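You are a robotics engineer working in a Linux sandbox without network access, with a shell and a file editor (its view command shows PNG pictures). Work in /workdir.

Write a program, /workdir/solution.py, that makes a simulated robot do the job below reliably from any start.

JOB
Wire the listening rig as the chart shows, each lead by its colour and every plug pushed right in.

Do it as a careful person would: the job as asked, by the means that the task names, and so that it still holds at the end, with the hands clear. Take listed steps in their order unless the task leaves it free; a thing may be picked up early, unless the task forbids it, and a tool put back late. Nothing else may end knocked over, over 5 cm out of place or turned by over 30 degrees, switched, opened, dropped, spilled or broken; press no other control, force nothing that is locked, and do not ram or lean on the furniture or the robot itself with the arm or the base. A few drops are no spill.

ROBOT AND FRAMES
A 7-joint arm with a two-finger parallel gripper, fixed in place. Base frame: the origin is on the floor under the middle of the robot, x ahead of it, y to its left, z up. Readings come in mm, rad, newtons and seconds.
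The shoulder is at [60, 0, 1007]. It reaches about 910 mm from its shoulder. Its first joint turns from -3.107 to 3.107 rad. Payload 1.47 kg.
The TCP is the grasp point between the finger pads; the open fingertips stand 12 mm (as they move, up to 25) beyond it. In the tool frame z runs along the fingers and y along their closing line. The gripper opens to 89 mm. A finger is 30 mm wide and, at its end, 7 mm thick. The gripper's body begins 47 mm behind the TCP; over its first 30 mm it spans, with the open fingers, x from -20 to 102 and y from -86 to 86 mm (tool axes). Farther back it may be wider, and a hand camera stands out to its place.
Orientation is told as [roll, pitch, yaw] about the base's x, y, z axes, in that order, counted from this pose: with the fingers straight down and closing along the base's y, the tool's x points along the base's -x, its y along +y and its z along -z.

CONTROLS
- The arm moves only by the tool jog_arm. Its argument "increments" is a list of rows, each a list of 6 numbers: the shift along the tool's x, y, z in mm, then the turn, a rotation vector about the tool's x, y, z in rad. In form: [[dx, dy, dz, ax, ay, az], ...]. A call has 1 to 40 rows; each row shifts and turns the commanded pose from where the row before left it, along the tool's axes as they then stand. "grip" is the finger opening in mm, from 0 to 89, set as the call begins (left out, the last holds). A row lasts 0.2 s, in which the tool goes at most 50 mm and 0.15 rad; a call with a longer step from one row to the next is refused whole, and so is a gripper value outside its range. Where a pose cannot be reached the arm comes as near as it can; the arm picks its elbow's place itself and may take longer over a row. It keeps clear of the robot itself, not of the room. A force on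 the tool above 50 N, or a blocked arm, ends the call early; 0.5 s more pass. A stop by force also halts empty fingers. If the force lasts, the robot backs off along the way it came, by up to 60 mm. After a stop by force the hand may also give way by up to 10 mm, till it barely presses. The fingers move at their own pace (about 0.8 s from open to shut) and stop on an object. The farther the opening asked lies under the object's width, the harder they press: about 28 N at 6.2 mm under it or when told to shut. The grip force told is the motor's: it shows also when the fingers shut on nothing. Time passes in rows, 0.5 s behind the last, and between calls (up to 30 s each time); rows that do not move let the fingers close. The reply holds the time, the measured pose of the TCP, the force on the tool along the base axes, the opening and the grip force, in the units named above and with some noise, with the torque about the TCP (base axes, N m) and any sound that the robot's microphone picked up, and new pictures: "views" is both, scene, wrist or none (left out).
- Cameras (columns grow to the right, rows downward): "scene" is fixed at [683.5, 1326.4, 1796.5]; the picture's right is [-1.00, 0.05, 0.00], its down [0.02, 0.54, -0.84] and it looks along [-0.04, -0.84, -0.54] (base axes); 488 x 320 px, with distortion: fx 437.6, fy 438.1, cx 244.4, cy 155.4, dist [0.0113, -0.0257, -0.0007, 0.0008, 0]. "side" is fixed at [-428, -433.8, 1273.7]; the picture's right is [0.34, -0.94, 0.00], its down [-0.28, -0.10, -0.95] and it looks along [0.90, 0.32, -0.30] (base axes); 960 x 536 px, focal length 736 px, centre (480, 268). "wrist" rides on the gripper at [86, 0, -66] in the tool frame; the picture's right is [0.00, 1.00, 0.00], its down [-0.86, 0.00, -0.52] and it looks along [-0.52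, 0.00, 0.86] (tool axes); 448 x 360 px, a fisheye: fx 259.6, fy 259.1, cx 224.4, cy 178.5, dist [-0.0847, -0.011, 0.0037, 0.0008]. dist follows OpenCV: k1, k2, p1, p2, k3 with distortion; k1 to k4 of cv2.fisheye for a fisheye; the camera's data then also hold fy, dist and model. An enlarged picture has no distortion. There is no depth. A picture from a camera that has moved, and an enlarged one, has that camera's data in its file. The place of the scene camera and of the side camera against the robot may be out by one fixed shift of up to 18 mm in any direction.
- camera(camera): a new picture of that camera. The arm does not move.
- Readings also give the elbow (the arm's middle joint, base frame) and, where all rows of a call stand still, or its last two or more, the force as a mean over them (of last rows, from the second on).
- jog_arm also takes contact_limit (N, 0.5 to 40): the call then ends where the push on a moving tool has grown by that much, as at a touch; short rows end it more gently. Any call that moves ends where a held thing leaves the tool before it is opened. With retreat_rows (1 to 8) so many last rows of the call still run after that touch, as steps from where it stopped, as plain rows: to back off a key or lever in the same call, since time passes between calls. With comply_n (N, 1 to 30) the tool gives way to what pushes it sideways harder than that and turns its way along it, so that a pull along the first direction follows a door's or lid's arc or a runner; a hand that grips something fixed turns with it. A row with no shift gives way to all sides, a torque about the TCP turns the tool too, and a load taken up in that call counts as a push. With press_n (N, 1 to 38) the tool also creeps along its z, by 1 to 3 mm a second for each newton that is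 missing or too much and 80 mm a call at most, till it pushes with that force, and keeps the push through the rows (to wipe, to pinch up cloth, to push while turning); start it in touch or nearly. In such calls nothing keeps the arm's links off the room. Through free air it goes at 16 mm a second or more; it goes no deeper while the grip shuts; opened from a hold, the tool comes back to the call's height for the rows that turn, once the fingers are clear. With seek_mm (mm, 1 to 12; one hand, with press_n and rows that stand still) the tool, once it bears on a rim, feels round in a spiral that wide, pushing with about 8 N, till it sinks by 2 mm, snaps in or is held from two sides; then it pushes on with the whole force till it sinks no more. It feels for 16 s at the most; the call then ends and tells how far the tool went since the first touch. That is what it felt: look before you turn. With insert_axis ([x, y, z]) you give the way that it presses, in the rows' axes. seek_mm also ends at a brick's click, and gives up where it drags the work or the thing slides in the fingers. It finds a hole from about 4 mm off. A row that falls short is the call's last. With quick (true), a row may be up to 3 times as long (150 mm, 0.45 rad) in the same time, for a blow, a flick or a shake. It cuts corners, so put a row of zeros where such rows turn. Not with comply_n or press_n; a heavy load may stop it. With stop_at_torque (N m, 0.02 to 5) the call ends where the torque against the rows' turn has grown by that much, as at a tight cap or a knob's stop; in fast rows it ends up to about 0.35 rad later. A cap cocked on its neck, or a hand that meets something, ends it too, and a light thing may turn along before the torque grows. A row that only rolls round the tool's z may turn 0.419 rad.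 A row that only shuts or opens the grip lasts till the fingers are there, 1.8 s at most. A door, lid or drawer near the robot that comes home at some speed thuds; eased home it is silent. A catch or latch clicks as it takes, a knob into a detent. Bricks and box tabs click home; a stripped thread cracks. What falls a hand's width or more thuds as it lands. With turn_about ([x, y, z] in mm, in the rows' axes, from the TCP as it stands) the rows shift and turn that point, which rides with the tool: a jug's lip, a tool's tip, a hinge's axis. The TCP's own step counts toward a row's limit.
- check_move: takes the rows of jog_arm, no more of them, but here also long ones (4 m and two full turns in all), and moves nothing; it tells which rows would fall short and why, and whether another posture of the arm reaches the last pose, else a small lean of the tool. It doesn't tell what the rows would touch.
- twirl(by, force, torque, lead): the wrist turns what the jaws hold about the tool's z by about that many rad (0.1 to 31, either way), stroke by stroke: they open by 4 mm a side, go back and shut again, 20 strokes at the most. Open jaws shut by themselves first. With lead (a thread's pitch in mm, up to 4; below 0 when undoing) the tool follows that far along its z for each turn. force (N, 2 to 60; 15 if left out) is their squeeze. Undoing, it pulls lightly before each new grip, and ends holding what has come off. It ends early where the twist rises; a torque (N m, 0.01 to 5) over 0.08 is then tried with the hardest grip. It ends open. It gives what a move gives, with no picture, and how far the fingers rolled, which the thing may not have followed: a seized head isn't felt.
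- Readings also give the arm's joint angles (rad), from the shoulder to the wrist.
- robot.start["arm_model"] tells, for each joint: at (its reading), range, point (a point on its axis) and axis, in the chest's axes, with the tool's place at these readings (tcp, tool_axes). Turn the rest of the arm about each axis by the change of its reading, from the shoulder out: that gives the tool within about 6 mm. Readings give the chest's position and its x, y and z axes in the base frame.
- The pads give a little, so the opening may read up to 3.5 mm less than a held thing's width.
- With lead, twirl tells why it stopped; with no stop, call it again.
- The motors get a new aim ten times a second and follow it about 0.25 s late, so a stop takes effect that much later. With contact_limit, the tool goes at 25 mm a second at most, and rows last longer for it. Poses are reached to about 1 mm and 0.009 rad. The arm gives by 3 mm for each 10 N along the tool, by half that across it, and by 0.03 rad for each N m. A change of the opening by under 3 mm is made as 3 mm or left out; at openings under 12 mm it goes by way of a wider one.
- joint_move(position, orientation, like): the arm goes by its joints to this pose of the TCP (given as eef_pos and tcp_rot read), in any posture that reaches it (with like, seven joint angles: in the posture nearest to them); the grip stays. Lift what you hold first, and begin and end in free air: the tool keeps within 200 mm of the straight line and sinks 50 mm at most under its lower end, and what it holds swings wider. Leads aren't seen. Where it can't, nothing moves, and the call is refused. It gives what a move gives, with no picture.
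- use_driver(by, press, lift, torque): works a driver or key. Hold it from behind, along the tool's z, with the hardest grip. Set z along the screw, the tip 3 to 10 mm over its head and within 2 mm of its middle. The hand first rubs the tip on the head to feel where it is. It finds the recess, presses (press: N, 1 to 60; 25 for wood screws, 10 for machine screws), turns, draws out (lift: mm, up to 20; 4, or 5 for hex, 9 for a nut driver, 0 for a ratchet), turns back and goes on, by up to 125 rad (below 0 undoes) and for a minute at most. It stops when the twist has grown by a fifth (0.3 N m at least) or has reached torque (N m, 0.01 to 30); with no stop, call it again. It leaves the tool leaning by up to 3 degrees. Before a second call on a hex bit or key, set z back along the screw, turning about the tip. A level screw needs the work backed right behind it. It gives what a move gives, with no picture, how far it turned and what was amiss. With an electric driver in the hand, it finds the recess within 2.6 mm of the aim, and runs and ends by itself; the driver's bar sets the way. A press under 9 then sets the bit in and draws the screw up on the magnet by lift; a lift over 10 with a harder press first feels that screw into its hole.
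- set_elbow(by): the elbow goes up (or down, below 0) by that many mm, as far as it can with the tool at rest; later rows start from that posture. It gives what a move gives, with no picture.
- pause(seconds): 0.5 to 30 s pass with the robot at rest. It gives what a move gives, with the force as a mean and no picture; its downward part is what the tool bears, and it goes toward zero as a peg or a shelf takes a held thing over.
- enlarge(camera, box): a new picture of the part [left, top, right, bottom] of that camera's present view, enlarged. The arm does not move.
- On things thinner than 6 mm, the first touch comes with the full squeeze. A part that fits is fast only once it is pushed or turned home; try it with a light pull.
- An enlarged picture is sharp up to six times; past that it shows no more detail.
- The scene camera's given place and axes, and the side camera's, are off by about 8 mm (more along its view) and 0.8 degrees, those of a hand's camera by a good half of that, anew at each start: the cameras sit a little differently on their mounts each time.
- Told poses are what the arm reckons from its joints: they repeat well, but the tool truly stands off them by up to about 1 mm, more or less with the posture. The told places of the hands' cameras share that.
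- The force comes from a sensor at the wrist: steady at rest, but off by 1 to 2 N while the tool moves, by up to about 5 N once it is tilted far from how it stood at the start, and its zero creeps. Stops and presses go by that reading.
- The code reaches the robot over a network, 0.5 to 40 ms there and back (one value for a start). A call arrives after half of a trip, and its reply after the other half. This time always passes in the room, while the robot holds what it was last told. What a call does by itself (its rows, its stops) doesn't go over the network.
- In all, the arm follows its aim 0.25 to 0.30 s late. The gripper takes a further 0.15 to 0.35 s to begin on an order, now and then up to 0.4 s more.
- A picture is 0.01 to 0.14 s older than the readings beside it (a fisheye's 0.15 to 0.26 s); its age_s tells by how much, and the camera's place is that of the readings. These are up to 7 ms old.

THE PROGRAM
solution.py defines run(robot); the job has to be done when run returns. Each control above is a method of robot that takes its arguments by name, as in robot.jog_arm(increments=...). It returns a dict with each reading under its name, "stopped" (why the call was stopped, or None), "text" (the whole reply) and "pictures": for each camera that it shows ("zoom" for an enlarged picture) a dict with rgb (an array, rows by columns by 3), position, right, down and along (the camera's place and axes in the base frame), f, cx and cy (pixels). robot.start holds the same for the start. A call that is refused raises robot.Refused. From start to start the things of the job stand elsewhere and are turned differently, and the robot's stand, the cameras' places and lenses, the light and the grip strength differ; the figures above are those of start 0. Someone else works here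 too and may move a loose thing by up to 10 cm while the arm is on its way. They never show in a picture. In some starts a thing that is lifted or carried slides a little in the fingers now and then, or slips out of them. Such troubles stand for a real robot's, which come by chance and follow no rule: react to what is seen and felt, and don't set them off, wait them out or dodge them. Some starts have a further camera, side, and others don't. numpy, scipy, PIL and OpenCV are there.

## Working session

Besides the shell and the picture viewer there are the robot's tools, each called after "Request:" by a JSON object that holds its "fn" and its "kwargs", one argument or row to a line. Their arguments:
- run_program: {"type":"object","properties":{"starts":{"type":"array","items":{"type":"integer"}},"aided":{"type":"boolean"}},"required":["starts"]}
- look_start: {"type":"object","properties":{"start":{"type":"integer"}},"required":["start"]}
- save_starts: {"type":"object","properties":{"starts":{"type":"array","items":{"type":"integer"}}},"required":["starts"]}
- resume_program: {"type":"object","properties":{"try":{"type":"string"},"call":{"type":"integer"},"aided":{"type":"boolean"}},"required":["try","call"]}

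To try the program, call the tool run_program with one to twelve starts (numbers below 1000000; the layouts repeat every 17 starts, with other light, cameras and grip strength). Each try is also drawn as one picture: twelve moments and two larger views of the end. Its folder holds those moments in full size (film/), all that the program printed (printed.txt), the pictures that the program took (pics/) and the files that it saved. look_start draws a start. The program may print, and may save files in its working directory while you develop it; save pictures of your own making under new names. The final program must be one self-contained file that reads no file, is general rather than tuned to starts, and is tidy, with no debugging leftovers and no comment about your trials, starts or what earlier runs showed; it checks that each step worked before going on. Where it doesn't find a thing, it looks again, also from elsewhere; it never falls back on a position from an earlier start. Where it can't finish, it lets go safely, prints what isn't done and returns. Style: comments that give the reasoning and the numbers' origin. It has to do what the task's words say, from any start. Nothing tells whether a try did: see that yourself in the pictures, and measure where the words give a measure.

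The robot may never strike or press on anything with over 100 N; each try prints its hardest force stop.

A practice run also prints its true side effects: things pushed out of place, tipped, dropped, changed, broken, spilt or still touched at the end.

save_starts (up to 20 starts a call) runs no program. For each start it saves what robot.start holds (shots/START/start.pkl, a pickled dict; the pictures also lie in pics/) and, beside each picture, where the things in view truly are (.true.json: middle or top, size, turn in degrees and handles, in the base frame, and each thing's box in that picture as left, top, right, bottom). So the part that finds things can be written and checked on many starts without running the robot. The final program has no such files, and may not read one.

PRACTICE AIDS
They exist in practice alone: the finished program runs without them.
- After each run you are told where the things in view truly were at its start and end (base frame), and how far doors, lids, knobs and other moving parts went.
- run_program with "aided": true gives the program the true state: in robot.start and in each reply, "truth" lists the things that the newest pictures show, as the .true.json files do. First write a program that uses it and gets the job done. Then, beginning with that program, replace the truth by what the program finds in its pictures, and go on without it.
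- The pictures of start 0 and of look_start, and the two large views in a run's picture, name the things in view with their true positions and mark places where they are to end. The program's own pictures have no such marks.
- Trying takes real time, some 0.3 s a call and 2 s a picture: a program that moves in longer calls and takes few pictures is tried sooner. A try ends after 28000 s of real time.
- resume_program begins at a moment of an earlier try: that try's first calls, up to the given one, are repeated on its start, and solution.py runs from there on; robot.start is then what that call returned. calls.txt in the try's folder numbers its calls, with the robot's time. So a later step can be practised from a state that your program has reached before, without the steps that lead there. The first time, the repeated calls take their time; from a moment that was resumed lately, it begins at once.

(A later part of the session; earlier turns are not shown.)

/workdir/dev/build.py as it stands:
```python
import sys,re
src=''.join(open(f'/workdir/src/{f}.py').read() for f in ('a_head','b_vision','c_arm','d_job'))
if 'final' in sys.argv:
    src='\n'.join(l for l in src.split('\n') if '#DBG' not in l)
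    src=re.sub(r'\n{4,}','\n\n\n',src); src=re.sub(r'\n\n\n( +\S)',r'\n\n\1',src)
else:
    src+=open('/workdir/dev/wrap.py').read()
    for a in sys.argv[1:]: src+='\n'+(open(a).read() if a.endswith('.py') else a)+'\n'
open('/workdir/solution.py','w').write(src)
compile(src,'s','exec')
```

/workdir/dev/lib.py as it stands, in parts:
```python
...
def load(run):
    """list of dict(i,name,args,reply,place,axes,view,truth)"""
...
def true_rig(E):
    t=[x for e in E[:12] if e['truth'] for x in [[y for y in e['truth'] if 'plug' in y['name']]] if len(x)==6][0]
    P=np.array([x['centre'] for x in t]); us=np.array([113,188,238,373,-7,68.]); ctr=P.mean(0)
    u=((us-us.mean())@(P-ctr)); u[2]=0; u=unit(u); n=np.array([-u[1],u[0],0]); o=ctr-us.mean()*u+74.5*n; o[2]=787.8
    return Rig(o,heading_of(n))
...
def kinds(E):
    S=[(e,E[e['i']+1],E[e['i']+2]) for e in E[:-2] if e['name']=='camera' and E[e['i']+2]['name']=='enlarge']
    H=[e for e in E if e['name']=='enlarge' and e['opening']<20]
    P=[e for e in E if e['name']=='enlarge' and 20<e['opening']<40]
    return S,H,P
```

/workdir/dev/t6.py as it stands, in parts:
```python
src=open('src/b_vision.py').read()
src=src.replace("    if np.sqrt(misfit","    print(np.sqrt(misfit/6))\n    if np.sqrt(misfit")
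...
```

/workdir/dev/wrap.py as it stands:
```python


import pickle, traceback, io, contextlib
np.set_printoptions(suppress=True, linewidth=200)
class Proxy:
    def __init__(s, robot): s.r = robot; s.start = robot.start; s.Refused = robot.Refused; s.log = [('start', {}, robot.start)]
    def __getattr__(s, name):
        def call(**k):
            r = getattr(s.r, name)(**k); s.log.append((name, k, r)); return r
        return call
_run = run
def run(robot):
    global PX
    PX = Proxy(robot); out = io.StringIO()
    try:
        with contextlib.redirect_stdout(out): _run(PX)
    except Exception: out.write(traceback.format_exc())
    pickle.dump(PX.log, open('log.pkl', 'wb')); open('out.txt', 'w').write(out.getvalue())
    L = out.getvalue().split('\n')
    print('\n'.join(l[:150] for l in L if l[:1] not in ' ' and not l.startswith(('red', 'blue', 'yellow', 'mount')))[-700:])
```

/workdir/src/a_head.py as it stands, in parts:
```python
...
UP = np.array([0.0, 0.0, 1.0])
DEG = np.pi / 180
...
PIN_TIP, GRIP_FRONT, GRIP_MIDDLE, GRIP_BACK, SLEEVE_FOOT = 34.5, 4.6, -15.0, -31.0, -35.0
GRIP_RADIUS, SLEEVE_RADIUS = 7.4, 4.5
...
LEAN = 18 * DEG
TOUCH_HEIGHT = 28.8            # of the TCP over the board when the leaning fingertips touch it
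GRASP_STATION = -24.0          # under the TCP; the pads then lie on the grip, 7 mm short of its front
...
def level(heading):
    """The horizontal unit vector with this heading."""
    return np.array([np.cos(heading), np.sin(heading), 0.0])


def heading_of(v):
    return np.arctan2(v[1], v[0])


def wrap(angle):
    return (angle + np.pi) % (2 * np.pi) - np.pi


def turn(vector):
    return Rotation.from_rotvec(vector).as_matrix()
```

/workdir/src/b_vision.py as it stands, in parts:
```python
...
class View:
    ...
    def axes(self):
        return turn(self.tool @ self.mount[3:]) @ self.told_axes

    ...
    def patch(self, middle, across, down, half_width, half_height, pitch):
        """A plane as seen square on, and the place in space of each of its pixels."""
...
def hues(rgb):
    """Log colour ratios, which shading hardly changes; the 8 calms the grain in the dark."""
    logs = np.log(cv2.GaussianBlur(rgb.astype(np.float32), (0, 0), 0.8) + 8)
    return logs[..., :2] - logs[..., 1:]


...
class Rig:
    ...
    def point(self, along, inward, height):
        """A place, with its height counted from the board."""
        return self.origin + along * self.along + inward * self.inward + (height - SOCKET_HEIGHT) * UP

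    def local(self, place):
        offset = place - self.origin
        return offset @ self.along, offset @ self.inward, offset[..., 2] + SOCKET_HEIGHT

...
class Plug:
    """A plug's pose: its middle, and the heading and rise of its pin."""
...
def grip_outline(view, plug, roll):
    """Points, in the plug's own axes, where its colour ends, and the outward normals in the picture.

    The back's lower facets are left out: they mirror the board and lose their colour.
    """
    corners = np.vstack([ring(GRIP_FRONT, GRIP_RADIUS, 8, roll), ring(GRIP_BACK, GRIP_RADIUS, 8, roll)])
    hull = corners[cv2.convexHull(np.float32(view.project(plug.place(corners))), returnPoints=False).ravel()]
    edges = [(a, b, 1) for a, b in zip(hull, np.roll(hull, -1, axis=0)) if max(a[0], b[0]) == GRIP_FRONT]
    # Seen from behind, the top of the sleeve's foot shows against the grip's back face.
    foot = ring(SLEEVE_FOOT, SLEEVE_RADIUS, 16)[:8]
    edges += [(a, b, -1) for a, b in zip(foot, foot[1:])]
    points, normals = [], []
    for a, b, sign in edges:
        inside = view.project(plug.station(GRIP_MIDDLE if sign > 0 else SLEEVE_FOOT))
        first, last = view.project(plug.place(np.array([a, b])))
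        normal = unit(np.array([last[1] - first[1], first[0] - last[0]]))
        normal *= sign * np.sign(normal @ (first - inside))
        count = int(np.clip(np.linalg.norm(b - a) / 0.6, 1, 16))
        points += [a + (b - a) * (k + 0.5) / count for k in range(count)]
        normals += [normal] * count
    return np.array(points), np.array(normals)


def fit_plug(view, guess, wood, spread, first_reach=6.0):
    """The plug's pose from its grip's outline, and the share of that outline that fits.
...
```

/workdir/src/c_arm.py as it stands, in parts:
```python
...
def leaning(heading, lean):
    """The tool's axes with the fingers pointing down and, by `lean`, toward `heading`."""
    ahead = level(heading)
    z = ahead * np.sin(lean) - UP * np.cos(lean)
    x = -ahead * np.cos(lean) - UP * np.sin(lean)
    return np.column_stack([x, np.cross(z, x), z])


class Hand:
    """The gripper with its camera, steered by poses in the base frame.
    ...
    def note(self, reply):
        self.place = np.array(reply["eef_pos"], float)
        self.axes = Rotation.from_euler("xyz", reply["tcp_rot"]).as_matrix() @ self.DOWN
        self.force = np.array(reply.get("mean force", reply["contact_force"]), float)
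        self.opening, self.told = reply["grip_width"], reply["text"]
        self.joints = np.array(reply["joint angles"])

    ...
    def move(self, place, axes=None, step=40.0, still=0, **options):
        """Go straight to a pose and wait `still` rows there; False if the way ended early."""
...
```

View /workdir/v/a.png

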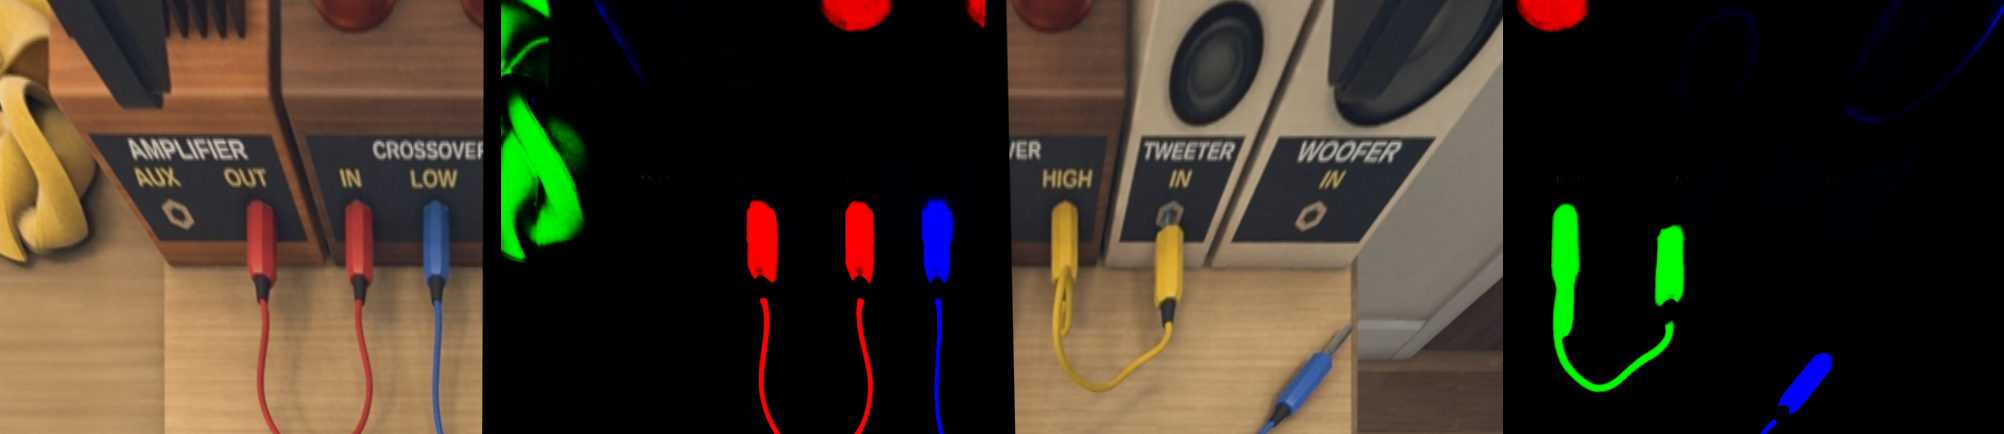

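```bash
cd /workdir && cat > dev/t8.py <<'E'
exec(open('dev/lib.py').read())
run=sys.argv[1]; which=list(map(int,sys.argv[2:]))
E=load(run); S,H,P=kinds(E); rig=true_rig(E); B=np.array([rig.along,rig.inward,UP])
for k in which:
    print('plug',k); i=H[k]['i']
    print([ (t['name'][0],np.round(rig.local(np.array(t['centre'])),1),round(wrap((t['yaw']+90)*DEG-rig.heading)/DEG),t['tilt']) for t in H[k]['truth'] or [] if 'plug' in t['name']])
    f0=None
    for e in E[i+1:i+40]:
        if e['name']!='jog_arm' or e['opening']>20: break
        r=e['reply']; f=B@np.array(r.get('mean force',r['contact_force'])); t=B@np.array(r['wrist_torque'])
        if f0 is None: f0=f
        rot=Rotation.from_matrix(e['axes']@leaning(rig.heading,LEAN).T).as_rotvec()
        print(e['i'],np.array(rig.local(e['place'])),'F',f-f0,'T',t,'rot',B@rot/DEG,'step',B@(e['axes']@np.array(e['args']['increments'])[:,:3].sum(0)),'snap' in r['text'],r['stopped'])
E
python3 dev/t8.py 010_start8 0 1; python3 dev/t8.py 010_start0 1
```

```text
plug 0
[('r', array([113. , -74.7,   7.2]), 0, 90), ('r', array([188. , -74.9,   7.2]), 0, 90), ('b', array([238. , -74.1,   7.2]), 0, 90), ('b', array([373. , -74.5,   7.2]), 0, 90), ('y', array([  43.9, -109.5,    8.2]), 45, 90), ('y', array([199. , -72.9,  35.2]), 0, 90)]
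27 [199.54 -60.35  55.9 ] F [0. 0. 0.] T [-0.03 -0.01  0.01] rot [-0.01  0.05  0.17] step [ 1.34 36.73 -1.3 ] False None
28 [199.15 -58.25  55.9 ] F [0.14 0.14 0.03] T [-0.07  0.   -0.01] rot [-0.01  0.05  0.17] step [-0.01  2.5  -0.  ] False None
29 [199.16 -55.55  56.  ] F [-0.39 -0.24  0.63] T [ 0.05 -0.    0.03] rot [0.11 0.22 0.28] step [0.03 2.5  0.01] False None
30 [199.37 -52.65  55.9 ] F [-0.4  -0.46  0.65] T [0.04 0.05 0.03] rot [-0.01  0.11  0.24] step [-0.13  2.5   0.19] False None
31 [199.37 -50.85  56.1 ] F [-0.35 -0.25  0.42] T [0.   0.   0.01] rot [-0.01  0.11  0.24] step [-0.13  2.5   0.19] False None
32 [199.18 -48.85  56.1 ] F [ 0.05 -2.23  0.48] T [-0.03  0.03  0.03] rot [-0.12  0.11  0.24] step [-0.12  2.5   0.12] False None
33 [198.88 -47.95  56.1 ] F [ 0.69 -4.47  1.27] T [-0.05  0.02 -0.01] rot [-0.24  0.11  0.19] step [0.01 2.5  0.13] False None
34 [199.09 -44.95  56.1 ] F [ 0.22 -4.1   1.34] T [-0.   -0.02 -0.01] rot [-0.12  0.11  0.24] step [0.19 2.5  0.38] False None
35 [199.1  -42.05  56.2 ] F [ 0.19 -4.1   0.25] T [-0.04  0.04  0.01] rot [-0.3   0.11  0.24] step [0.05 2.5  0.39] False None
36 [199.11 -41.15  56.4 ] F [ 0.35 -6.49  0.59] T [-0.08  0.02 -0.01] rot [-0.41  0.11  0.36] step [0.04 2.5  0.06] False None
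37 [199.01 -40.15  56.4 ] F [ 1.75 -9.9   1.71] T [-0.07  0.   -0.08] rot [-0.47 -0.11  0.17] step [0.09 2.5  0.16] False None
38 [199.11 -39.45  56.4 ] F [  1.75 -12.     2.24] T [-0.13  0.02 -0.07] rot [-0.64 -0.11  0.29] step [0.51 2.51 0.49] False None
39 [199.21 -38.25  56.7 ] F [  1.23 -12.32   1.5 ] T [-0.18  0.   -0.05] rot [-0.7  -0.11  0.35] step [0.5  2.51 0.64] False None
40 [199.22 -35.15  56.5 ] F [  0.61 -12.27   1.15] T [-0.18 -0.03 -0.04] rot [-0.81 -0.11  0.46] step [0.34 2.51 0.42] False None
41 [199.13 -32.45  56.7 ] F [  0.58 -12.32   1.08] T [-0.17 -0.03 -0.04] rot [-0.7  -0.11  0.46] step [0.16 2.51 0.31] False None
42 [199.24 -31.05  56.7 ] F [ -0.26 -12.83   0.09] T [-0.22  0.01 -0.01] rot [-0.93 -0.11  0.57] step [0.14 2.51 0.28] False None
43 [199.24 -29.05  56.7 ] F [ -0.59 -13.41   0.41] T [-0.23 -0.05 -0.04] rot [-0.93 -0.11  0.52] step [-0.11  2.5  -0.01] True None
44 [199.14 -29.05  56.7 ] F [  1.69 -17.17   1.98] T [-0.16 -0.04 -0.1 ] rot [-0.92 -0.22  0.48] step [-0.2  1.5  0.1] False None
45 [199.24 -29.25  56.2 ] F [-1.82 -1.56 -2.41] T [-0.11  0.08  0.1 ] rot [-0.3   0.16  0.38] step [-1.49 -9.62 -2.54] False None
plug 1
[('r', array([113. , -74.7,   8.2]), 0, 90), ('r', array([188. , -74.9,   8.2]), 0, 90), ('b', array([238. , -74.1,   8.2]), 0, 90), ('b', array([373. , -74.5,   8.2]), 0, 90), ('y', array([261. , -76.1,  36.2]), 0, 88), ('y', array([199.2,  -5. ,  34.2]), 0, 90)]
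65 [262.54 -62.25  57.5 ] F [0. 0. 0.] T [-0.05  0.03  0.  ] rot [-0.01  0.11 -0.27] step [ 2.04 36.5  -0.75] False None
66 [262.05 -60.15  57.4 ] F [-0.19 -0.12  0.01] T [-0.03  0.01 -0.01] rot [-0.01  0.11 -0.27] step [ 0.01  2.5  -0.  ] False None
67 [262.26 -57.15  57.2 ] F [-0.18 -0.28 -0.05] T [ 0.01 -0.02 -0.01] rot [-0.01  0.11 -0.27] step [-0.05  2.5   0.  ] False None
68 [262.26 -54.75  57.1 ] F [-0.49 -0.4  -0.1 ] T [-0.03  0.01  0.03] rot [-0.01  0.22 -0.24] step [-0.04  2.5  -0.02] False None
69 [261.77 -51.55  57.3 ] F [-0.99 -0.17 -0.12] T [-0.04  0.04  0.05] rot [-0.01  0.22 -0.12] step [-0.14  2.5  -0.03] False None
70 [262.08 -50.05  57.  ] F [-0.67  0.03  0.09] T [-0.05  0.04  0.03] rot [-0.01  0.22 -0.24] step [-0.29  2.5  -0.04] False None
71 [262.08 -47.75  57.  ] F [-0.35 -1.48  0.34] T [-0.11  0.01  0.01] rot [-0.01  0.11 -0.27] step [-0.19  2.5   0.03] False None
72 [261.69 -46.65  57.  ] F [ 0.24 -4.79  1.42] T [-0.11  0.01 -0.02] rot [-0.07  0.11 -0.16] step [-0.1  2.5  0.1] False None
73 [261.79 -45.45  57.3 ] F [ 0.41 -6.75  1.24] T [-0.03 -0.01 -0.04] rot [-0.18  0.   -0.19] step [0.09 2.5  0.42] False None
74 [261.6  -43.05  56.9 ] F [ 0.28 -6.57  0.27] T [-0.08  0.02 -0.02] rot [-0.3   0.   -0.19] step [0.14 2.5  0.36] False None
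75 [261.41 -40.25  56.7 ] F [ 0.44 -6.64  0.75] T [-0.12  0.02 -0.03] rot [-0.18  0.   -0.25] step [0.1  2.5  0.07] False None
76 [261.41 -40.25  56.8 ] F [  1.69 -11.3    1.32] T [-0.03 -0.04 -0.07] rot [-0.3  -0.11 -0.23] step [0.15 2.5  0.21] False None
77 [261.41 -40.15  56.8 ] F [  1.7  -14.65   2.38] T [-0.12 -0.05 -0.11] rot [-0.52 -0.11 -0.11] step [0.52 2.5  0.37] False None
78 [261.62 -38.05  56.6 ] F [  1.14 -14.75   1.03] T [-0.14 -0.03 -0.07] rot [-0.7  -0.11  0.  ] step [0.52 2.51 0.68] False None
79 [261.62 -37.85  56.6 ] F [  1.84 -19.32   2.98] T [-0.25 -0.04 -0.11] rot [-0.98 -0.16 -0.07] step [0.36 2.5  0.27] False None
80 [261.62 -37.65  56.6 ] F [  1.86 -22.37   2.72] T [-0.3  -0.02 -0.11] rot [-1.15 -0.28  0.12] step [0.56 2.52 0.85] False None
81 [261.72 -37.45  55.6 ] F [-1.69 -1.89 -1.02] T [-0.18  0.05  0.07] rot [-0.18  0.22 -0.12] step [ -1.66 -12.53  -4.13] False None
82 [261.91 -39.65  56.4 ] F [-0.19 -4.5   1.08] T [-0.02  0.02  0.  ] rot [-0.12  0.11 -0.27] step [  0.88 -24.6    0.95] False stopped in row 2: the force on the tool changed by as much as was asked; the commanded pose now lies on the row's line, as far along as the tool got
83 [262.01 -39.65  56.3 ] F [-1.29 -2.   -0.82] T [-0.02  0.11  0.07] rot [ 0.05  0.16 -0.14] step [ 0.08 -0.03 29.48] False stopped in row 2: the force on the tool changed by as much as was asked; the commanded pose now lies on the row's line, as far along as the tool got
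84 [261.91 -39.55  56.3 ] F [-0.48 -1.1  -0.12] T [-0.07  0.04  0.02] rot [-0.12 -0.27  0.75] step [-201.94   18.43   -1.01] False stopped in row 2: the force on the tool changed by as much as was asked; the commanded pose now lies on the row's line, as far along as the tool got
85 [262.01 -39.55  55.9 ] F [ 0.42 -0.7   0.28] T [-0.07  0.06  0.01] rot [-0.12 -0.27  0.75] step [  0.13  -0.06 -26.67] False stopped in row 2: the force on the tool changed by as much as was asked; the commanded pose now lies on the row's line, as far along as the tool got
plug 1
[('r', array([112.6, -74.4,   8.2]), 1, 90), ('r', array([188.3, -74.5,   7.2]), 0, 90), ('b', array([237.9, -74.6,   7.2]), 0, 90), ('b', array([373. , -74.4,   7.2]), 0, 90), ('y', array([262. , -78.1,  33.2]), 0, 89), ('y', array([199.9,  -4.1,  34.2]), 1, 90)]
64 [264.52 -61.52  56.4 ] F [0. 0. 0.] T [0.09 0.01 0.  ] rot [ 0.22  0.11 -0.1 ] step [ 0.18 35.84  1.53] False None
65 [263.61 -59.28  56.5 ] F [0.12 0.14 0.15] T [0.07 0.03 0.01] rot [ 0.22  0.11 -0.1 ] step [0.   2.5  0.01] False None
66 [263.96 -56.44  56.6 ] F [0.11 0.09 0.1 ] T [0.07 0.02 0.01] rot [ 0.22  0.11 -0.1 ] step [0.04 2.5  0.05] False None
67 [264.61 -54.3   57.4 ] F [0.13 0.08 0.  ] T [0.06 0.05 0.02] rot [ 0.22  0.11 -0.1 ] step [0.04 2.5  0.04] False None
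68 [264.82 -51.75  57.2 ] F [ 0.15 -0.45 -0.12] T [ 0.09 -0.   -0.01] rot [ 0.22  0.11 -0.21] step [0.05 2.5  0.01] False None
69 [264.39 -48.86  56.7 ] F [ 1.58 -0.79 -1.02] T [-0.04 -0.03 -0.08] rot [-0.12 -0.11 -0.34] step [ 0.06  2.5  -0.04] False None
70 [264.51 -45.67  56.8 ] F [ 1.17 -0.19 -0.58] T [ 0.04  0.02 -0.02] rot [ 0.11 -0.   -0.3 ] step [ 0.49  2.5  -0.3 ] False None
71 [264.62 -44.26  56.3 ] F [ 0.33 -0.52  0.24] T [0.04 0.01 0.  ] rot [-0.01  0.   -0.25] step [ 0.36  2.5  -0.17] False None
72 [264.57 -42.7   56.4 ] F [ 0.81 -3.65  1.25] T [ 0.06 -0.02 -0.04] rot [-0.01  0.   -0.25] step [0.11 2.5  0.07] False None
73 [264.81 -41.14  56.4 ] F [-0.08 -4.44  0.31] T [-0.03 -0.02  0.  ] rot [-0.24  0.   -0.13] step [0.26 2.5  0.36] False None
74 [264.88 -38.31  56.6 ] F [-0.39 -3.92 -0.5 ] T [-0.08 -0.01  0.01] rot [-0.24  0.   -0.13] step [-0.01  2.5   0.08] False None
75 [264.68 -36.19  56.5 ] F [ 0.86 -4.98  1.04] T [ 0.02 -0.03 -0.05] rot [-0.12  0.   -0.25] step [-0.1   2.5  -0.16] False None
76 [264.8  -35.48  56.6 ] F [ 1.01 -8.08  1.34] T [-0.02 -0.05 -0.06] rot [-0.3  -0.11 -0.17] step [0.27 2.5  0.3 ] False None
77 [265.   -34.84  56.6 ] F [  1.48 -10.57   2.23] T [-0.08 -0.04 -0.08] rot [-0.52 -0.05 -0.15] step [0.32 2.5  0.38] False None
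78 [264.9  -33.92  56.7 ] F [  1.3  -13.53   2.08] T [-0.14 -0.03 -0.06] rot [-0.7  -0.16 -0.01] step [0.46 2.51 0.64] False None
79 [264.98 -31.51  56.5 ] F [  1.17 -13.78   1.12] T [-0.12 -0.02 -0.04] rot [-0.7  -0.16 -0.01] step [0.41 2.51 0.59] False None
80 [265.06 -29.53  56.7 ] F [  0.54 -14.5    0.58] T [-0.17 -0.03 -0.03] rot [-0.81 -0.17  0.22] step [0.36 2.51 0.3 ] False None
81 [265.1  -28.47  56.6 ] F [  0.37 -14.29   0.58] T [-0.16  0.01 -0.01] rot [-0.81 -0.17  0.22] step [0.18 1.5  0.15] False None
82 [265.12 -26.42  56.5 ] F [  0.12 -14.1    0.66] T [-0.13  0.   -0.01] rot [-0.81 -0.17  0.22] step [0.13 1.5  0.15] False None
83 [265.02 -25.36  56.5 ] F [  0.1  -14.05   0.59] T [-0.1  -0.   -0.01] rot [-0.81 -0.17  0.22] step [0.05 1.5  0.18] False None
84 [265.01 -24.93  56.6 ] F [ -0.87 -14.65  -0.59] T [-0.11  0.01  0.  ] rot [-0.93 -0.17  0.33] step [0.04 1.5  0.15] True None
85 [265.04 -23.59  56.3 ] F [  0.46 -16.16   0.78] T [-0.15 -0.03 -0.04] rot [-0.93 -0.28  0.18] step [-0.24  1.5  -0.2 ] False None
86 [264.69 -23.67  56.  ] F [ 1.27 -2.41  0.41] T [ 0.01  0.   -0.01] rot [-0.12  0.   -0.3 ] step [-3.42 -9.3  -3.65] False None
```

```bash
cd /workdir && sed -n '60,68p' runs/010_start8/calls.txt | cut -c1-150; cat > dev/x1.py <<'E'
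def _run(robot):
    h=Hand.__new__(Hand); h.robot=robot; h.note(robot.start); h.aim,h.aim_axes=h.place,leaning(-np.pi/2-0.003,LEAN)
    n=level(-np.pi/2); u=level(-np.pi); B=np.array([u,n,UP])
    def T(): return np.array(PX.log[-1][2]['wrist_torque'])
    h.move(h.aim,still=3); start,rest,t0=h.place,h.force,T()
    side=np.zeros(3); tor=np.zeros(3); push=0
    for i in range(40):
        depth=(h.place-start)@n-6
        step=2.5 if push<6 else 1.2 if push<20 else 0
        pin=h.place+n*(58.5-max(depth,0)/2)-22.8*UP
        rv=np.clip(tor*GAIN,-0.01,0.01) if depth>8 else np.zeros(3); R=turn(rv)
        h.move(pin+R@(h.aim-pin)+step*n+0.3*side,R@h.aim_axes,still=2)
        f=h.force-rest; push=-f@n; side=f+push*n
        tor=T()-t0-np.cross(pin-h.place,f)/1000; tor-=n*(tor@n)
        print(' ',np.round(B@(h.place-start),1),np.round(B@f,1),np.round(B@tor,2),np.round(B@Rotation.from_matrix(h.axes@leaning(-np.pi/2,LEAN).T).as_rotvec()/DEG,1),'snap' in h.told)
        if 'snap' in h.told: break
GAIN=0.04
E
python3 dev/build.py dev/x1.py
```

```text
60 83.6 s jog_arm
61 86.1 s jog_arm
62 93.8 s jog_arm
63 95.7 s jog_arm
64 95.7 s enlarge
65 98.1 s jog_arm
66 99.3 s jog_arm
67 100.4 s jog_arm
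68 101.6 s jog_arm
```

Request:
{"fn": "resume_program", "kwargs": {
  "try": "runs/010_start8",
  "call": 65
}}

```text
start 8: the program ran to its end; ended at 128 s after 26 calls; force stops 0; side effects: rig yellow a is still touched; picture: runs/011_start8/film.png
truly, at the start (base frame, mm): red lead middle [493.0, -350.0, 757.0]; red plug middle [530.0, -445.0, 761.0], turned -180.0 degrees; red plug middle [455.0, -445.0, 761.0], turned -180.0 degrees; blue lead middle [337.0, -334.0, 757.0]; blue plug middle [405.0, -446.0, 761.0], turned -180.0 degrees; blue plug middle [270.0, -446.0, 761.0], turned -180.0 degrees; yellow lead middle [612.0, -350.0, 757.0]; yellow plug middle [650.0, -445.0, 761.0], turned -180.0 degrees; yellow plug middle [575.0, -445.0, 761.0], turned -180.0 degrees; listening rig middle [460.0, -448.0, 817.0], turned -180.0 degrees
truly, at the end (base frame, mm): red lead middle [493.0, -350.0, 758.0]; red plug middle [530.0, -445.0, 762.0], turned -180.0 degrees; red plug middle [455.0, -446.0, 762.0], turned -180.0 degrees; blue lead middle [337.0, -334.0, 757.0]; blue plug middle [405.0, -446.0, 762.0], turned -180.0 degrees; blue plug middle [270.0, -446.0, 762.0], turned -180.0 degrees; yellow lead middle [390.0, -448.0, 775.0]; yellow plug middle [381.0, -515.0, 788.0], turned -180.0 degrees; yellow plug middle [443.0, -516.0, 788.0], turned -179.0 degrees; listening rig middle [460.0, -448.0, 817.0], turned -180.0 degrees; short leaf middle [467.0, -571.0, 570.0], turned -115.0 degrees; wiring chart middle [443.0, -754.0, 933.0], turned 180.0 degrees; long leaf middle [465.0, -675.0, 570.0], turned 120.0 degrees; leaf tray middle [540.0, -630.0, 562.0], turned -180.0 degrees; duster middle [779.0, -621.0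, 759.0], its own corners [[759.0, -569.0, 747.0], [830.0, -527.0, 741.0], [753.0, -616.0, 784.0], [701.0, -669.0, 741.0]], 21% lying open; fuse cap middle [485.0, -545.0, 389.0], turned 180.0 degrees
```

```bash
cd /workdir && cat $(ls -d runs/* | tail -1)/out.txt
```

```text
  [-0.1  2.9 -0.2] [ 0.1 -0.1 -0.1] [-0.    0.    0.02] [-0.   0.1 -0.1] False
  [-0.3  4.8  0.2] [-0.2 -0.1 -0. ] [ 0.02 -0.   -0.04] [-0.   0.1 -0.1] False
  [-0.4  7.3 -0.1] [-0.7 -0.4 -0. ] [-0.03  0.   -0.01] [-0.   0.2  0.1] False
  [-0.4 10.4  0. ] [-1.1 -0.2  0.1] [-0.03  0.   -0.  ] [-0.   0.2  0.1] False
  [-0.6 12.8 -0.2] [-0.2 -0.   0.4] [-0.03  0.   -0.01] [-0.   0.1 -0.1] False
  [-1.2 14.1  0. ] [ 0.5 -1.6  0.8] [-0.04  0.   -0.02] [ 0.   0.1 -0.1] False
  [-1.2 15.6  0.2] [ 0.6 -3.4  0.2] [-0.08  0.   -0.01] [-0.2  0.1 -0. ] False
  [-1.1 16.7  0.2] [ 1.2 -6.9  1.3] [0.08 0.   0.  ] [-0.5  0.  -0.1] False
  [-1.1 16.8  0.3] [  1.3 -10.    2.2] [ 0.1  -0.   -0.01] [-0.6  0.  -0. ] False
  [-1.1 19.1 -0.5] [ 0.2 -6.  -0.4] [ 0.09 -0.   -0.  ] [-0.3 -0.1  0.2] False
  [-1.2 20.5 -0.8] [-0.8 -6.4 -0.6] [ 0.01 -0.   -0.04] [-0.  -0.1 -0. ] False
  [-1.4 21.8 -0.8] [ 0.1 -6.7 -0.8] [ 0.11  0.   -0.01] [-0.  -0.2 -0.1] False
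  [-1.1 22.6 -0.9] [ 1.4 -8.6  1.3] [ 0. -0. -0.] [-0.  -0.2 -0.3] False
  [-1.1 22.9 -0.8] [ 0.5 -9.3  0.4] [ 0.06 -0.   -0.02] [-0.1 -0.2 -0.2] False
  [-1.1 23.5 -1. ] [  1.  -11.8   1. ] [ 0.03 -0.   -0.01] [-0.2 -0.3 -0.1] False
  [-1.3 23.6 -1.3] [  0.9 -11.8   0.7] [ 0.12 -0.    0.01] [ 0.2 -0.1 -0.3] False
  [-1.1 24.1 -1.3] [  1.2 -13.3   1.6] [-0.04 -0.   -0.  ] [ 0.4 -0.  -0. ] False
  [-1.1 24.4 -1.2] [  0.8 -14.5   1.1] [ 0.01 -0.   -0.01] [ 0.2 -0.  -0. ] False
  [-1.1 24.9 -1. ] [  2.1 -16.4   1.8] [0.04 0.   0.04] [ 0.2 -0.1 -0. ] False
  [-1.  24.9 -1. ] [  1.3 -18.8   2.2] [ 0.12 -0.   -0.02] [ 0.3 -0.1  0.1] False
  [-0.9 25.  -1. ] [ -0.  -19.    0.6] [ 0.22  0.   -0.05] [ 0.2 -0.1  0.2] False
  [-1.2 28.4 -1.4] [ -0.4 -13.5  -1.1] [ 0.08 -0.    0.01] [ 0.6 -0.3  0.2] False
  [-0.9 31.  -1.9] [ -1.3 -11.4  -1.9] [-0.02  0.   -0.01] [ 1.3 -0.1  0.2] False
  [-0.9 32.  -2. ] [ -0.8 -11.3  -1.1] [-0.07  0.   -0.01] [ 1.3 -0.2  0.1] False
  [-0.9 34.1 -1.9] [ -0.8 -10.8   0. ] [-0.04  0.   -0.04] [ 1.2 -0.3  0.1] True
```

```bash
cd /workdir && cat > dev/t9.py <<'E'
exec(open('dev/lib.py').read())
src=open('src/b_vision.py').read()
data=[]
for run in sys.argv[1:]:
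    E=load(run); S,H,P=kinds(E); rig=true_rig(E)
    b,_=S[1][0]['view'].patch(rig.point(175,-130,0),rig.along,rig.inward,170,110,2.0); wood=np.median(hues(b),axis=(0,1))
    for e in H:
        heading = heading_of(e['axes'][:, 1]) - np.pi / 2
        held = leaning(0, LEAN).T @ [-GRASP_STATION, 0, GRIP_RADIUS - TOUCH_HEIGHT - 1.5]
        mid=e['place']+e['axes']@held
        t=min((t for t in e['truth'] if 'plug' in t['name']),key=lambda t:np.linalg.norm(mid-t['centre']))
        guess = Plug(t['name'].split()[0], mid, heading, np.arcsin(e['axes'][:, 2] @ level(heading)) - LEAN)
        data.append((run,e,guess,t,wood))
def trial(spread):
    out=[]
    for run,e,guess,t,wood in data:
        plug,share=fit_plug(e['view'],guess,wood,spread)
        out.append(np.r_[(plug.grip-guess.grip)@guess.frame.T,(plug.heading-guess.heading)/DEG,(plug.rise-guess.rise)/DEG,(plug.tip-guess.tip)[2],share])
    return np.array(out)
A=trial([4,1,4,1.5*DEG,8*DEG])
exec(src.replace("if max(a[0], b[0]) == GRIP_FRONT]","if min(a[0], b[0]) == GRIP_FRONT]"))
Bv=trial([3,0.5,3,0.5*DEG,8*DEG])
exec(src.replace("if max(a[0], b[0]) == GRIP_FRONT]","if min(a[0], b[0]) == GRIP_FRONT and min(a[2],b[2])>0]"))
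C=trial([1.5,0.5,1.5,0.5*DEG,8*DEG])
for (run,e,guess,t,wood),a,b,c in zip(data,A,Bv,C): print(run[-2:],guess.colour[0],np.round((t['centre']-guess.middle)@guess.frame.T,1),t['tilt'],np.round(a[[0,2,4,5]],1),np.round(b,1),np.round(c,1))
E
python3 dev/t9.py 010_start0 010_start3 010_start8
```

```text
t0 y [0.1 2.2 0.7] 90 [-3.2  2.9 -0.6  2.4] [0.6 0.1 1.1 0.1 0.5 1.6 1. ] [0.6 0.1 1.2 0.1 0.5 1.6 1. ]
t0 y [-4.9  1.9  0.4] 89 [-1.6 -0.4  0.1 -0.3] [-1.   0.  -0.7 -0.3  0.3 -0.5  0.9] [-0.4  0.  -1.  -0.3  0.4 -0.7  1. ]
t0 r [-2.3  1.7  1.2] 90 [-3.   2.1 -0.3  1.9] [ 1.3 -0.1  0.  -0.   1.1  0.9  1. ] [ 0.5 -0.1  0.4 -0.   0.8  1.1  1. ]
t0 r [-1.   2.4  0.6] 90 [-3.5  2.  -0.6  1.5] [ 0.7  0.  -0.   0.5  0.7  0.6  1. ] [0.3 0.  0.2 0.5 0.5 0.7 1. ]
t0 b [-0.7  2.2  1.5] 90 [ 2.8 -0.3  1.2  0.7] [ 0.4 -0.   0.9 -0.2  0.4  1.3  1. ] [ 0.4 -0.   0.9 -0.2  0.4  1.3  1. ]
t0 b [-1.3  1.5  1.8] 90 [ 2.4 -0.7  1.3  0.5] [ 0.1 -0.2  0.4  0.1  0.6  1.   0.8] [ 0.2 -0.2  0.4  0.1  0.7  1.   0.8]
t0 b [-0.7  1.9  1.7] 92 [0.9 0.9 1.9 2.5] [0.7 0.1 1.  0.1 1.8 2.5 0.8] [0.5 0.1 1.1 0.1 1.7 2.5 0.8]
t0 b [-0.1  2.1  2.6] 93 [0.1 2.1 2.7 4.4] [ 1.3 -0.2  1.5  0.2  3.   4.1  0.7] [ 0.9 -0.2  1.6  0.2  2.9  4.2  0.7]
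t3 y [1.3 0.9 1.9] 90 [-2.5  2.8 -0.3  2.5] [ 0.8 -0.4  1.3 -0.2  0.7  1.9  1. ] [ 0.7 -0.4  1.4 -0.2  0.6  1.9  1. ]
t3 y [-1.2  0.8  1.9] 89 [-1.5  1.1 -0.7  0.5] [ 1.2 -0.4 -0.1 -0.6 -0.  -0.1  1. ] [ 0.5 -0.4  0.2 -0.6 -0.2  0.   1. ]
t3 r [-1.   1.   1.9] 90 [0.  0.7 0.7 1.3] [ 1.6 -0.4 -0.  -0.2  1.2  1.   1. ] [ 0.6 -0.4  0.4 -0.2  0.9  1.2  1. ]
t3 r [-1.8  1.1  1.3] 90 [ 1.4 -0.5  1.8  1.1] [ 0.4 -0.2  0.   0.   1.5  1.3  1. ] [ 0.1 -0.2  0.1  0.1  1.4  1.3  1. ]
t3 b [0.4 1.6 1.5] 90 [ 2.9 -0.4  1.2  0.7] [ 0.9 -0.1  0.5 -0.2  0.6  1.1  1. ] [ 0.5 -0.1  0.7 -0.2  0.5  1.1  1. ]
t3 b [-0.4  0.4  1.9] 90 [ 4.6 -1.6  2.5  0.6] [ 0.4 -0.3  0.3 -0.   1.2  1.4  0.9] [ 0.2 -0.3  0.4 -0.   1.2  1.4  0.9]
t3 b [0.9 1.  1.9] 91 [0.2 1.4 1.4 2.6] [ 1.1 -0.4  1.1 -0.1  1.6  2.5  0.7] [ 0.7 -0.4  1.2 -0.1  1.5  2.5  0.7]
t3 b [1.2 1.1 2.5] 92 [ 6.8 -1.3  3.9  2.2] [ 1.2 -0.2  1.2 -0.2  2.2  3.1  0.7] [ 0.8 -0.2  1.4 -0.2  2.1  3.2  0.7]
t8 y [ 0.6 -1.1  1.3] 90 [-2.5  2.4 -0.6  1.9] [0.8 0.4 0.8 0.1 0.4 1.1 1. ] [0.6 0.4 0.9 0.  0.3 1.2 1. ]
t8 y [-1.  -1.   1.3] 88 [-2.6  2.2 -2.3  0.2] [ 1.6  0.3  0.2  0.2 -1.2 -0.8  1. ] [ 0.7  0.4  0.6  0.2 -1.4 -0.6  1. ]
t8 r [ 0.9 -0.2  1.5] 90 [1.  0.9 0.5 1.4] [2.1 0.5 0.4 0.2 0.9 1.2 1. ] [1.  0.6 0.9 0.2 0.5 1.4 1. ]
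t8 r [ 2.9 -0.5  0.1] 90 [-0.   1.6 -0.4  1.3] [ 0.5  0.2  1.4  0.8 -0.2  1.2  0.9] [ 0.8  0.2  1.2  0.7 -0.1  1.1  1. ]
t8 b [ 0.9 -0.9  0.8] 90 [ 4.1 -0.8  1.1  0.2] [0.9 0.3 0.7 0.3 0.2 0.9 1. ] [0.6 0.4 0.9 0.2 0.1 1.  1. ]
t8 b [ 0.1 -0.7  1.1] 90 [ 4.9 -1.6  1.8 -0. ] [1.  0.3 0.3 0.3 0.6 0.8 1. ] [0.5 0.4 0.5 0.3 0.5 0.9 1. ]
```

```bash
cd /workdir && cat > dev/x2.py <<'E'
def _run(robot):
    h=Hand.__new__(Hand); h.robot=robot; h.note(robot.start); h.aim,h.aim_axes=h.place,leaning(-np.pi/2+0.003,LEAN)
    n=level(-np.pi/2); u=level(-np.pi); B=np.array([u,n,UP])
    h.move(h.aim,still=3); start,rest=h.place,h.force; start=start-0.4*u+0.3*UP
    for off in ((1.5,0),(2.2,0),(3,0),(-2.2,0),(0,1.5),(0,2.2),(0,3),(0,-1.5),(0,-2.2),(0,-3),(6,0)):
        h.move(start+off[0]*u+off[1]*UP,still=2); side=np.zeros(3); tr=[]; p0=B@(h.place-start)
        for i in range(7):
            h.move(h.aim+2.5*n+0.3*side,still=2)
            f=h.force-rest; push=-f@n; side=f+push*n; depth=(h.place-start)@n-4
            if depth>-2: tr.append(f"{depth:.1f}:{push:.0f}({side@u:.1f},{side[2]:.1f})")
            if push>7: break
        print(' ',off,np.round(p0,1),' '.join(tr))
        h.move(h.aim-18*n,step=8)
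    for off in ((3,2),(-2,-4)):
        h.move(start+off[0]*u+off[1]*UP+2*n,still=2)
        r=robot.jog_arm(increments=[[0.]*6]*3,press_n=6,seek_mm=6,insert_axis=(n@h.aim_axes).tolist()); h.note(r)
        print(' ',np.round(B@(h.place-start),1),np.round(B@(h.force-rest),1),[l for l in r['text'].split('\n') if not l.startswith(('eef','tcp','con','wri','joi','elb','che','grip'))])
        h.aim=h.place; h.move(h.aim,still=2); print(' ',np.round(B@(h.place-start),1),np.round(B@(h.force-rest),1))
        h.move(h.aim-((h.place-start)@n+2)*n,step=3,still=2); print(' ',np.round(B@(h.place-start),1),np.round(B@(h.force-rest),1)); h.aim=h.place
E
python3 dev/build.py dev/x2.py
```

```text
(no output)
```

Request:
{"fn": "resume_program", "kwargs": {
  "try": "runs/010_start8",
  "call": 27
}}

```text
start 8: the program ran to its end; ended at 171 s after 101 calls; force stops 0; side effects: rig yellow b is still touched; picture: runs/012_start8/film.png
truly, at the start (base frame, mm): red lead middle [493.0, -350.0, 757.0]; red plug middle [530.0, -445.0, 761.0], turned -180.0 degrees; red plug middle [455.0, -445.0, 761.0], turned -180.0 degrees; blue lead middle [337.0, -334.0, 757.0]; blue plug middle [405.0, -446.0, 761.0], turned -180.0 degrees; blue plug middle [270.0, -446.0, 761.0], turned -180.0 degrees; yellow lead middle [612.0, -350.0, 757.0]; yellow plug middle [650.0, -445.0, 761.0], turned -180.0 degrees; yellow plug middle [575.0, -445.0, 761.0], turned -180.0 degrees; listening rig middle [460.0, -448.0, 817.0], turned -180.0 degrees
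truly, at the end (base frame, mm): red lead middle [489.0, -344.0, 758.0]; red plug middle [528.0, -439.0, 762.0], turned -179.0 degrees; red plug middle [453.0, -439.0, 762.0], turned -179.0 degrees; blue lead middle [334.0, -328.0, 757.0]; blue plug middle [403.0, -439.0, 762.0], turned -180.0 degrees; blue plug middle [268.0, -441.0, 762.0], turned -180.0 degrees; yellow lead middle [476.0, -370.0, 772.0]; yellow plug middle [593.0, -404.0, 762.0], turned -123.0 degrees; yellow plug middle [440.0, -483.0, 789.0], turned -178.0 degrees; listening rig middle [458.0, -441.0, 817.0], turned -180.0 degrees; short leaf middle [467.0, -571.0, 570.0], turned -115.0 degrees; wiring chart middle [443.0, -754.0, 933.0], turned 180.0 degrees; leaf tray middle [540.0, -630.0, 562.0], turned -180.0 degrees; long leaf middle [465.0, -675.0, 570.0], turned 120.0 degrees; duster middle [779.0, -621.0, 759.0], its own corners [[759.0, -569.0, 747.0], [830.0, -527.0, 741.0], [753.0, -616.0, 784.0], [701.0, -669.0, 741.0]], 21% lying open; fuse cap middle [485.0, -545.0, 389.0], turned 180.0 degrees
```

```bash
cd /workdir && cat $(ls -d runs/* | tail -1)/out.txt
```

```text
  (1.5, 0) [ 1.8 -0.  -0.5] -1.8:-0(-0.0,0.1) 0.5:1(-1.7,0.6) 3.1:1(-2.4,-0.1) 6.1:0(-1.5,0.1) 7.2:3(0.2,1.2) 8.5:4(0.4,0.8) 10.6:4(0.3,1.0)
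  (2.2, 0) [ 2.6 -0.1  0.6] 0.6:1(-1.9,0.3) 2.2:1(-2.5,0.2) 5.5:1(-2.0,0.0) 7.2:3(0.1,0.7) 8.6:5(0.3,1.7) 11.5:4(-0.1,1.6)
  (3, 0) [ 3.  -0.3  0.8] -1.9:1(-0.7,0.3) -1.5:4(-1.0,2.0) 3.0:1(-2.4,0.2) 5.3:1(-2.2,0.1) 7.2:2(-1.1,0.5) 8.6:5(0.1,1.3) 11.1:5(-0.3,1.7)
  (-2.2, 0) [-1.7 -0.2  0.4] 
  (0, 1.5) [ 0.7 -0.5  1.9] -1.9:-0(0.2,-0.1) 0.5:-0(0.4,0.1) 3.5:-0(0.4,-0.2) 5.4:-0(0.3,-0.0) 7.1:3(1.1,0.9) 8.1:4(0.4,0.3) 9.8:6(0.7,0.7)
  (0, 2.2) [ 0.6 -0.   2.4] -1.9:0(0.9,0.1) 1.1:0(1.0,0.0) 3.1:0(0.1,0.1) 5.9:1(-0.2,0.3) 7.1:3(0.4,0.7) 8.5:5(0.8,0.2) 8.8:8(1.0,0.8)
  (0, 3) [ 0.6 -0.6  3.8] -1.5:0(1.6,-0.6) 0.6:0(1.8,-0.4) 2.7:-0(0.2,-0.0) 5.1:2(0.3,0.3) 6.7:5(0.5,0.4) 7.9:7(0.7,-0.1) 10.0:6(-0.1,-0.7)
  (0, -1.5) [1.2 0.2 2.1] -1.4:1(1.8,2.7) 0.6:1(1.7,1.1) 2.3:3(1.8,1.1) 3.3:4(1.8,1.4) 6.1:3(0.8,-0.5) 8.6:4(0.6,-0.3) 9.5:5(0.5,0.1)
  (0, -2.2) [ 1.8  0.3 -0.1] -1.2:1(2.5,2.4) 0.9:0(1.0,0.9) 2.3:2(0.8,1.1) 3.8:4(0.8,0.7) 5.4:5(0.3,0.1) 7.3:7(1.5,1.0) 9.2:8(1.2,1.4)
  (0, -3) [ 1.8  0.5 -0.3] -1.7:1(2.5,2.7) 1.1:-0(0.6,0.8) 2.7:2(0.9,1.5) 3.5:4(1.0,0.9) 4.5:7(1.2,1.6)
  (6, 0) [ 4.3 -2.7  0.5] -0.4:1(-2.9,-0.5) 1.9:1(-2.5,-0.1) 3.2:4(-1.0,1.2) 4.9:4(-0.4,0.5) 7.4:4(-0.8,-0.2) 10.0:6(0.3,1.0)
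  [ 1.4 14.5 -0.4] [-1.7 -4.6  0.2] ['time: 157.7', 'mean force: [1.73, 4.62, 0.3]', 'the tool went since the first touch: [1.7, -8.2, -2.8]', 'stopped in row 3: it sank and bears again, or is held from two sides; the commanded pose is now the measured one']
  [ 1.3 14.5 -0.4] [-0.1 -0.2  0.4]
  [ 1.  -1.2 -0.9] [0.4 0.5 0.6]
  [ 3.5 15.5  0.9] [ 2.5 -4.2  2.3] ['time: 167.7', 'mean force: [-2.5, 4.28, 2.32]', 'the tool went since the first touch: [-3.4, -10.6, 3.4]', 'stopped in row 3: it sank and bears again, or is held from two sides; the commanded pose is now the measured one']
  [ 3.5 15.5  0.9] [ 0.2 -0.2  0.4]
  [ 4.9 -2.   2.3] [ 0.5  2.8 -0.4]
```

```bash
cd /workdir && python3 - <<'E'
import pickle,numpy as np
L=pickle.load(open('runs/012_start8/log.pkl','rb'))
for i,(n,k,r) in enumerate(L[:48]):
    if 'eef_pos' in r and (i>26 or len(k.get('increments',[]))>2 and abs(k['increments'][0][0])>5): print(i,r['eef_pos'],r['contact_force'],r['grip_width'],r['stopped'],np.round(np.sum(k.get('increments',[[0]*6]),0)[:3],1))
E
```

```text
10 [443.2, -459.2, 810.5] [-0.2, 0.1, 0.1] 14.8 None [17.1  0.1 -5.6]
19 [443.5, -458.7, 810.3] [-0.1, 0.2, -0.4] 14.8 None [17.1  0.1 -5.6]
27 [443.4, -474.8, 810.8] [0.4, 4.9, 1.8] 14.8 None [-2.5 -0.   0.4]
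28 [442.5, -458.6, 811.7] [0.0, 0.3, -0.2] 15.2 None [17.1  0.1 -5.6]
29 [445.7, -459.5, 810.2] [-0.4, 0.3, -0.1] 15.2 None [-0.1  3.   1.4]
30 [446.1, -460.3, 810.6] [-1.0, 3.0, 1.4] 15.2 None [-2.4 -0.   0.8]
31 [446.5, -460.4, 810.7] [-2.3, 7.9, 2.9] 14.8 None [-2.5 -0.4  0.4]
32 [445.6, -446.5, 810.3] [-0.2, -0.2, 0.2] 14.8 None [17.1  0.1 -5.6]
33 [443.3, -459.2, 811.7] [-0.5, 0.2, -0.2] 14.8 None [-12.7  -1.9   2.9]
34 [443.7, -461.8, 811.4] [-0.2, -0.2, 0.0] 14.8 None [-2.4 -0.   0.8]
35 [443.6, -464.2, 811.6] [-0.3, 0.0, 0.1] 14.8 None [-2.4 -0.1  0.8]
36 [443.5, -467.2, 811.3] [-0.3, 0.1, -0.4] 14.8 None [-2.4 -0.1  0.7]
37 [443.4, -469.1, 811.4] [-0.3, 0.1, 0.3] 14.8 None [-2.4 -0.1  0.8]
38 [443.6, -470.8, 811.4] [-1.2, 2.6, 1.1] 14.8 None [-2.4 -0.1  0.8]
39 [443.5, -471.8, 811.6] [-0.3, 4.4, 0.5] 14.8 None [-2.5 -0.3  0.5]
40 [443.4, -473.5, 811.6] [-0.4, 5.6, 0.7] 14.8 None [-2.4 -0.1  0.7]
41 [443.1, -458.6, 812.4] [-0.2, 0.2, -0.1] 15.2 None [17.1  0.1 -5.6]
42 [443.4, -459.7, 812.2] [-0.3, 0.0, 0.2] 15.2 None [-0.6  0.8 -0.2]
43 [443.9, -461.8, 812.1] [-0.9, 0.4, 0.3] 15.2 None [-2.4 -0.   0.8]
44 [443.6, -464.8, 812.5] [-1.1, 0.1, 0.1] 14.8 None [-2.4 -0.3  0.7]
45 [442.8, -466.8, 812.1] [0.2, 0.3, 0.1] 14.8 None [-2.4 -0.3  0.8]
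46 [443.1, -469.6, 812.3] [0.3, 0.9, 0.3] 14.8 None [-2.4 -0.   0.8]
47 [443.4, -470.8, 812.4] [-0.3, 3.4, 0.9] 14.8 None [-2.4  0.   0.7]
```

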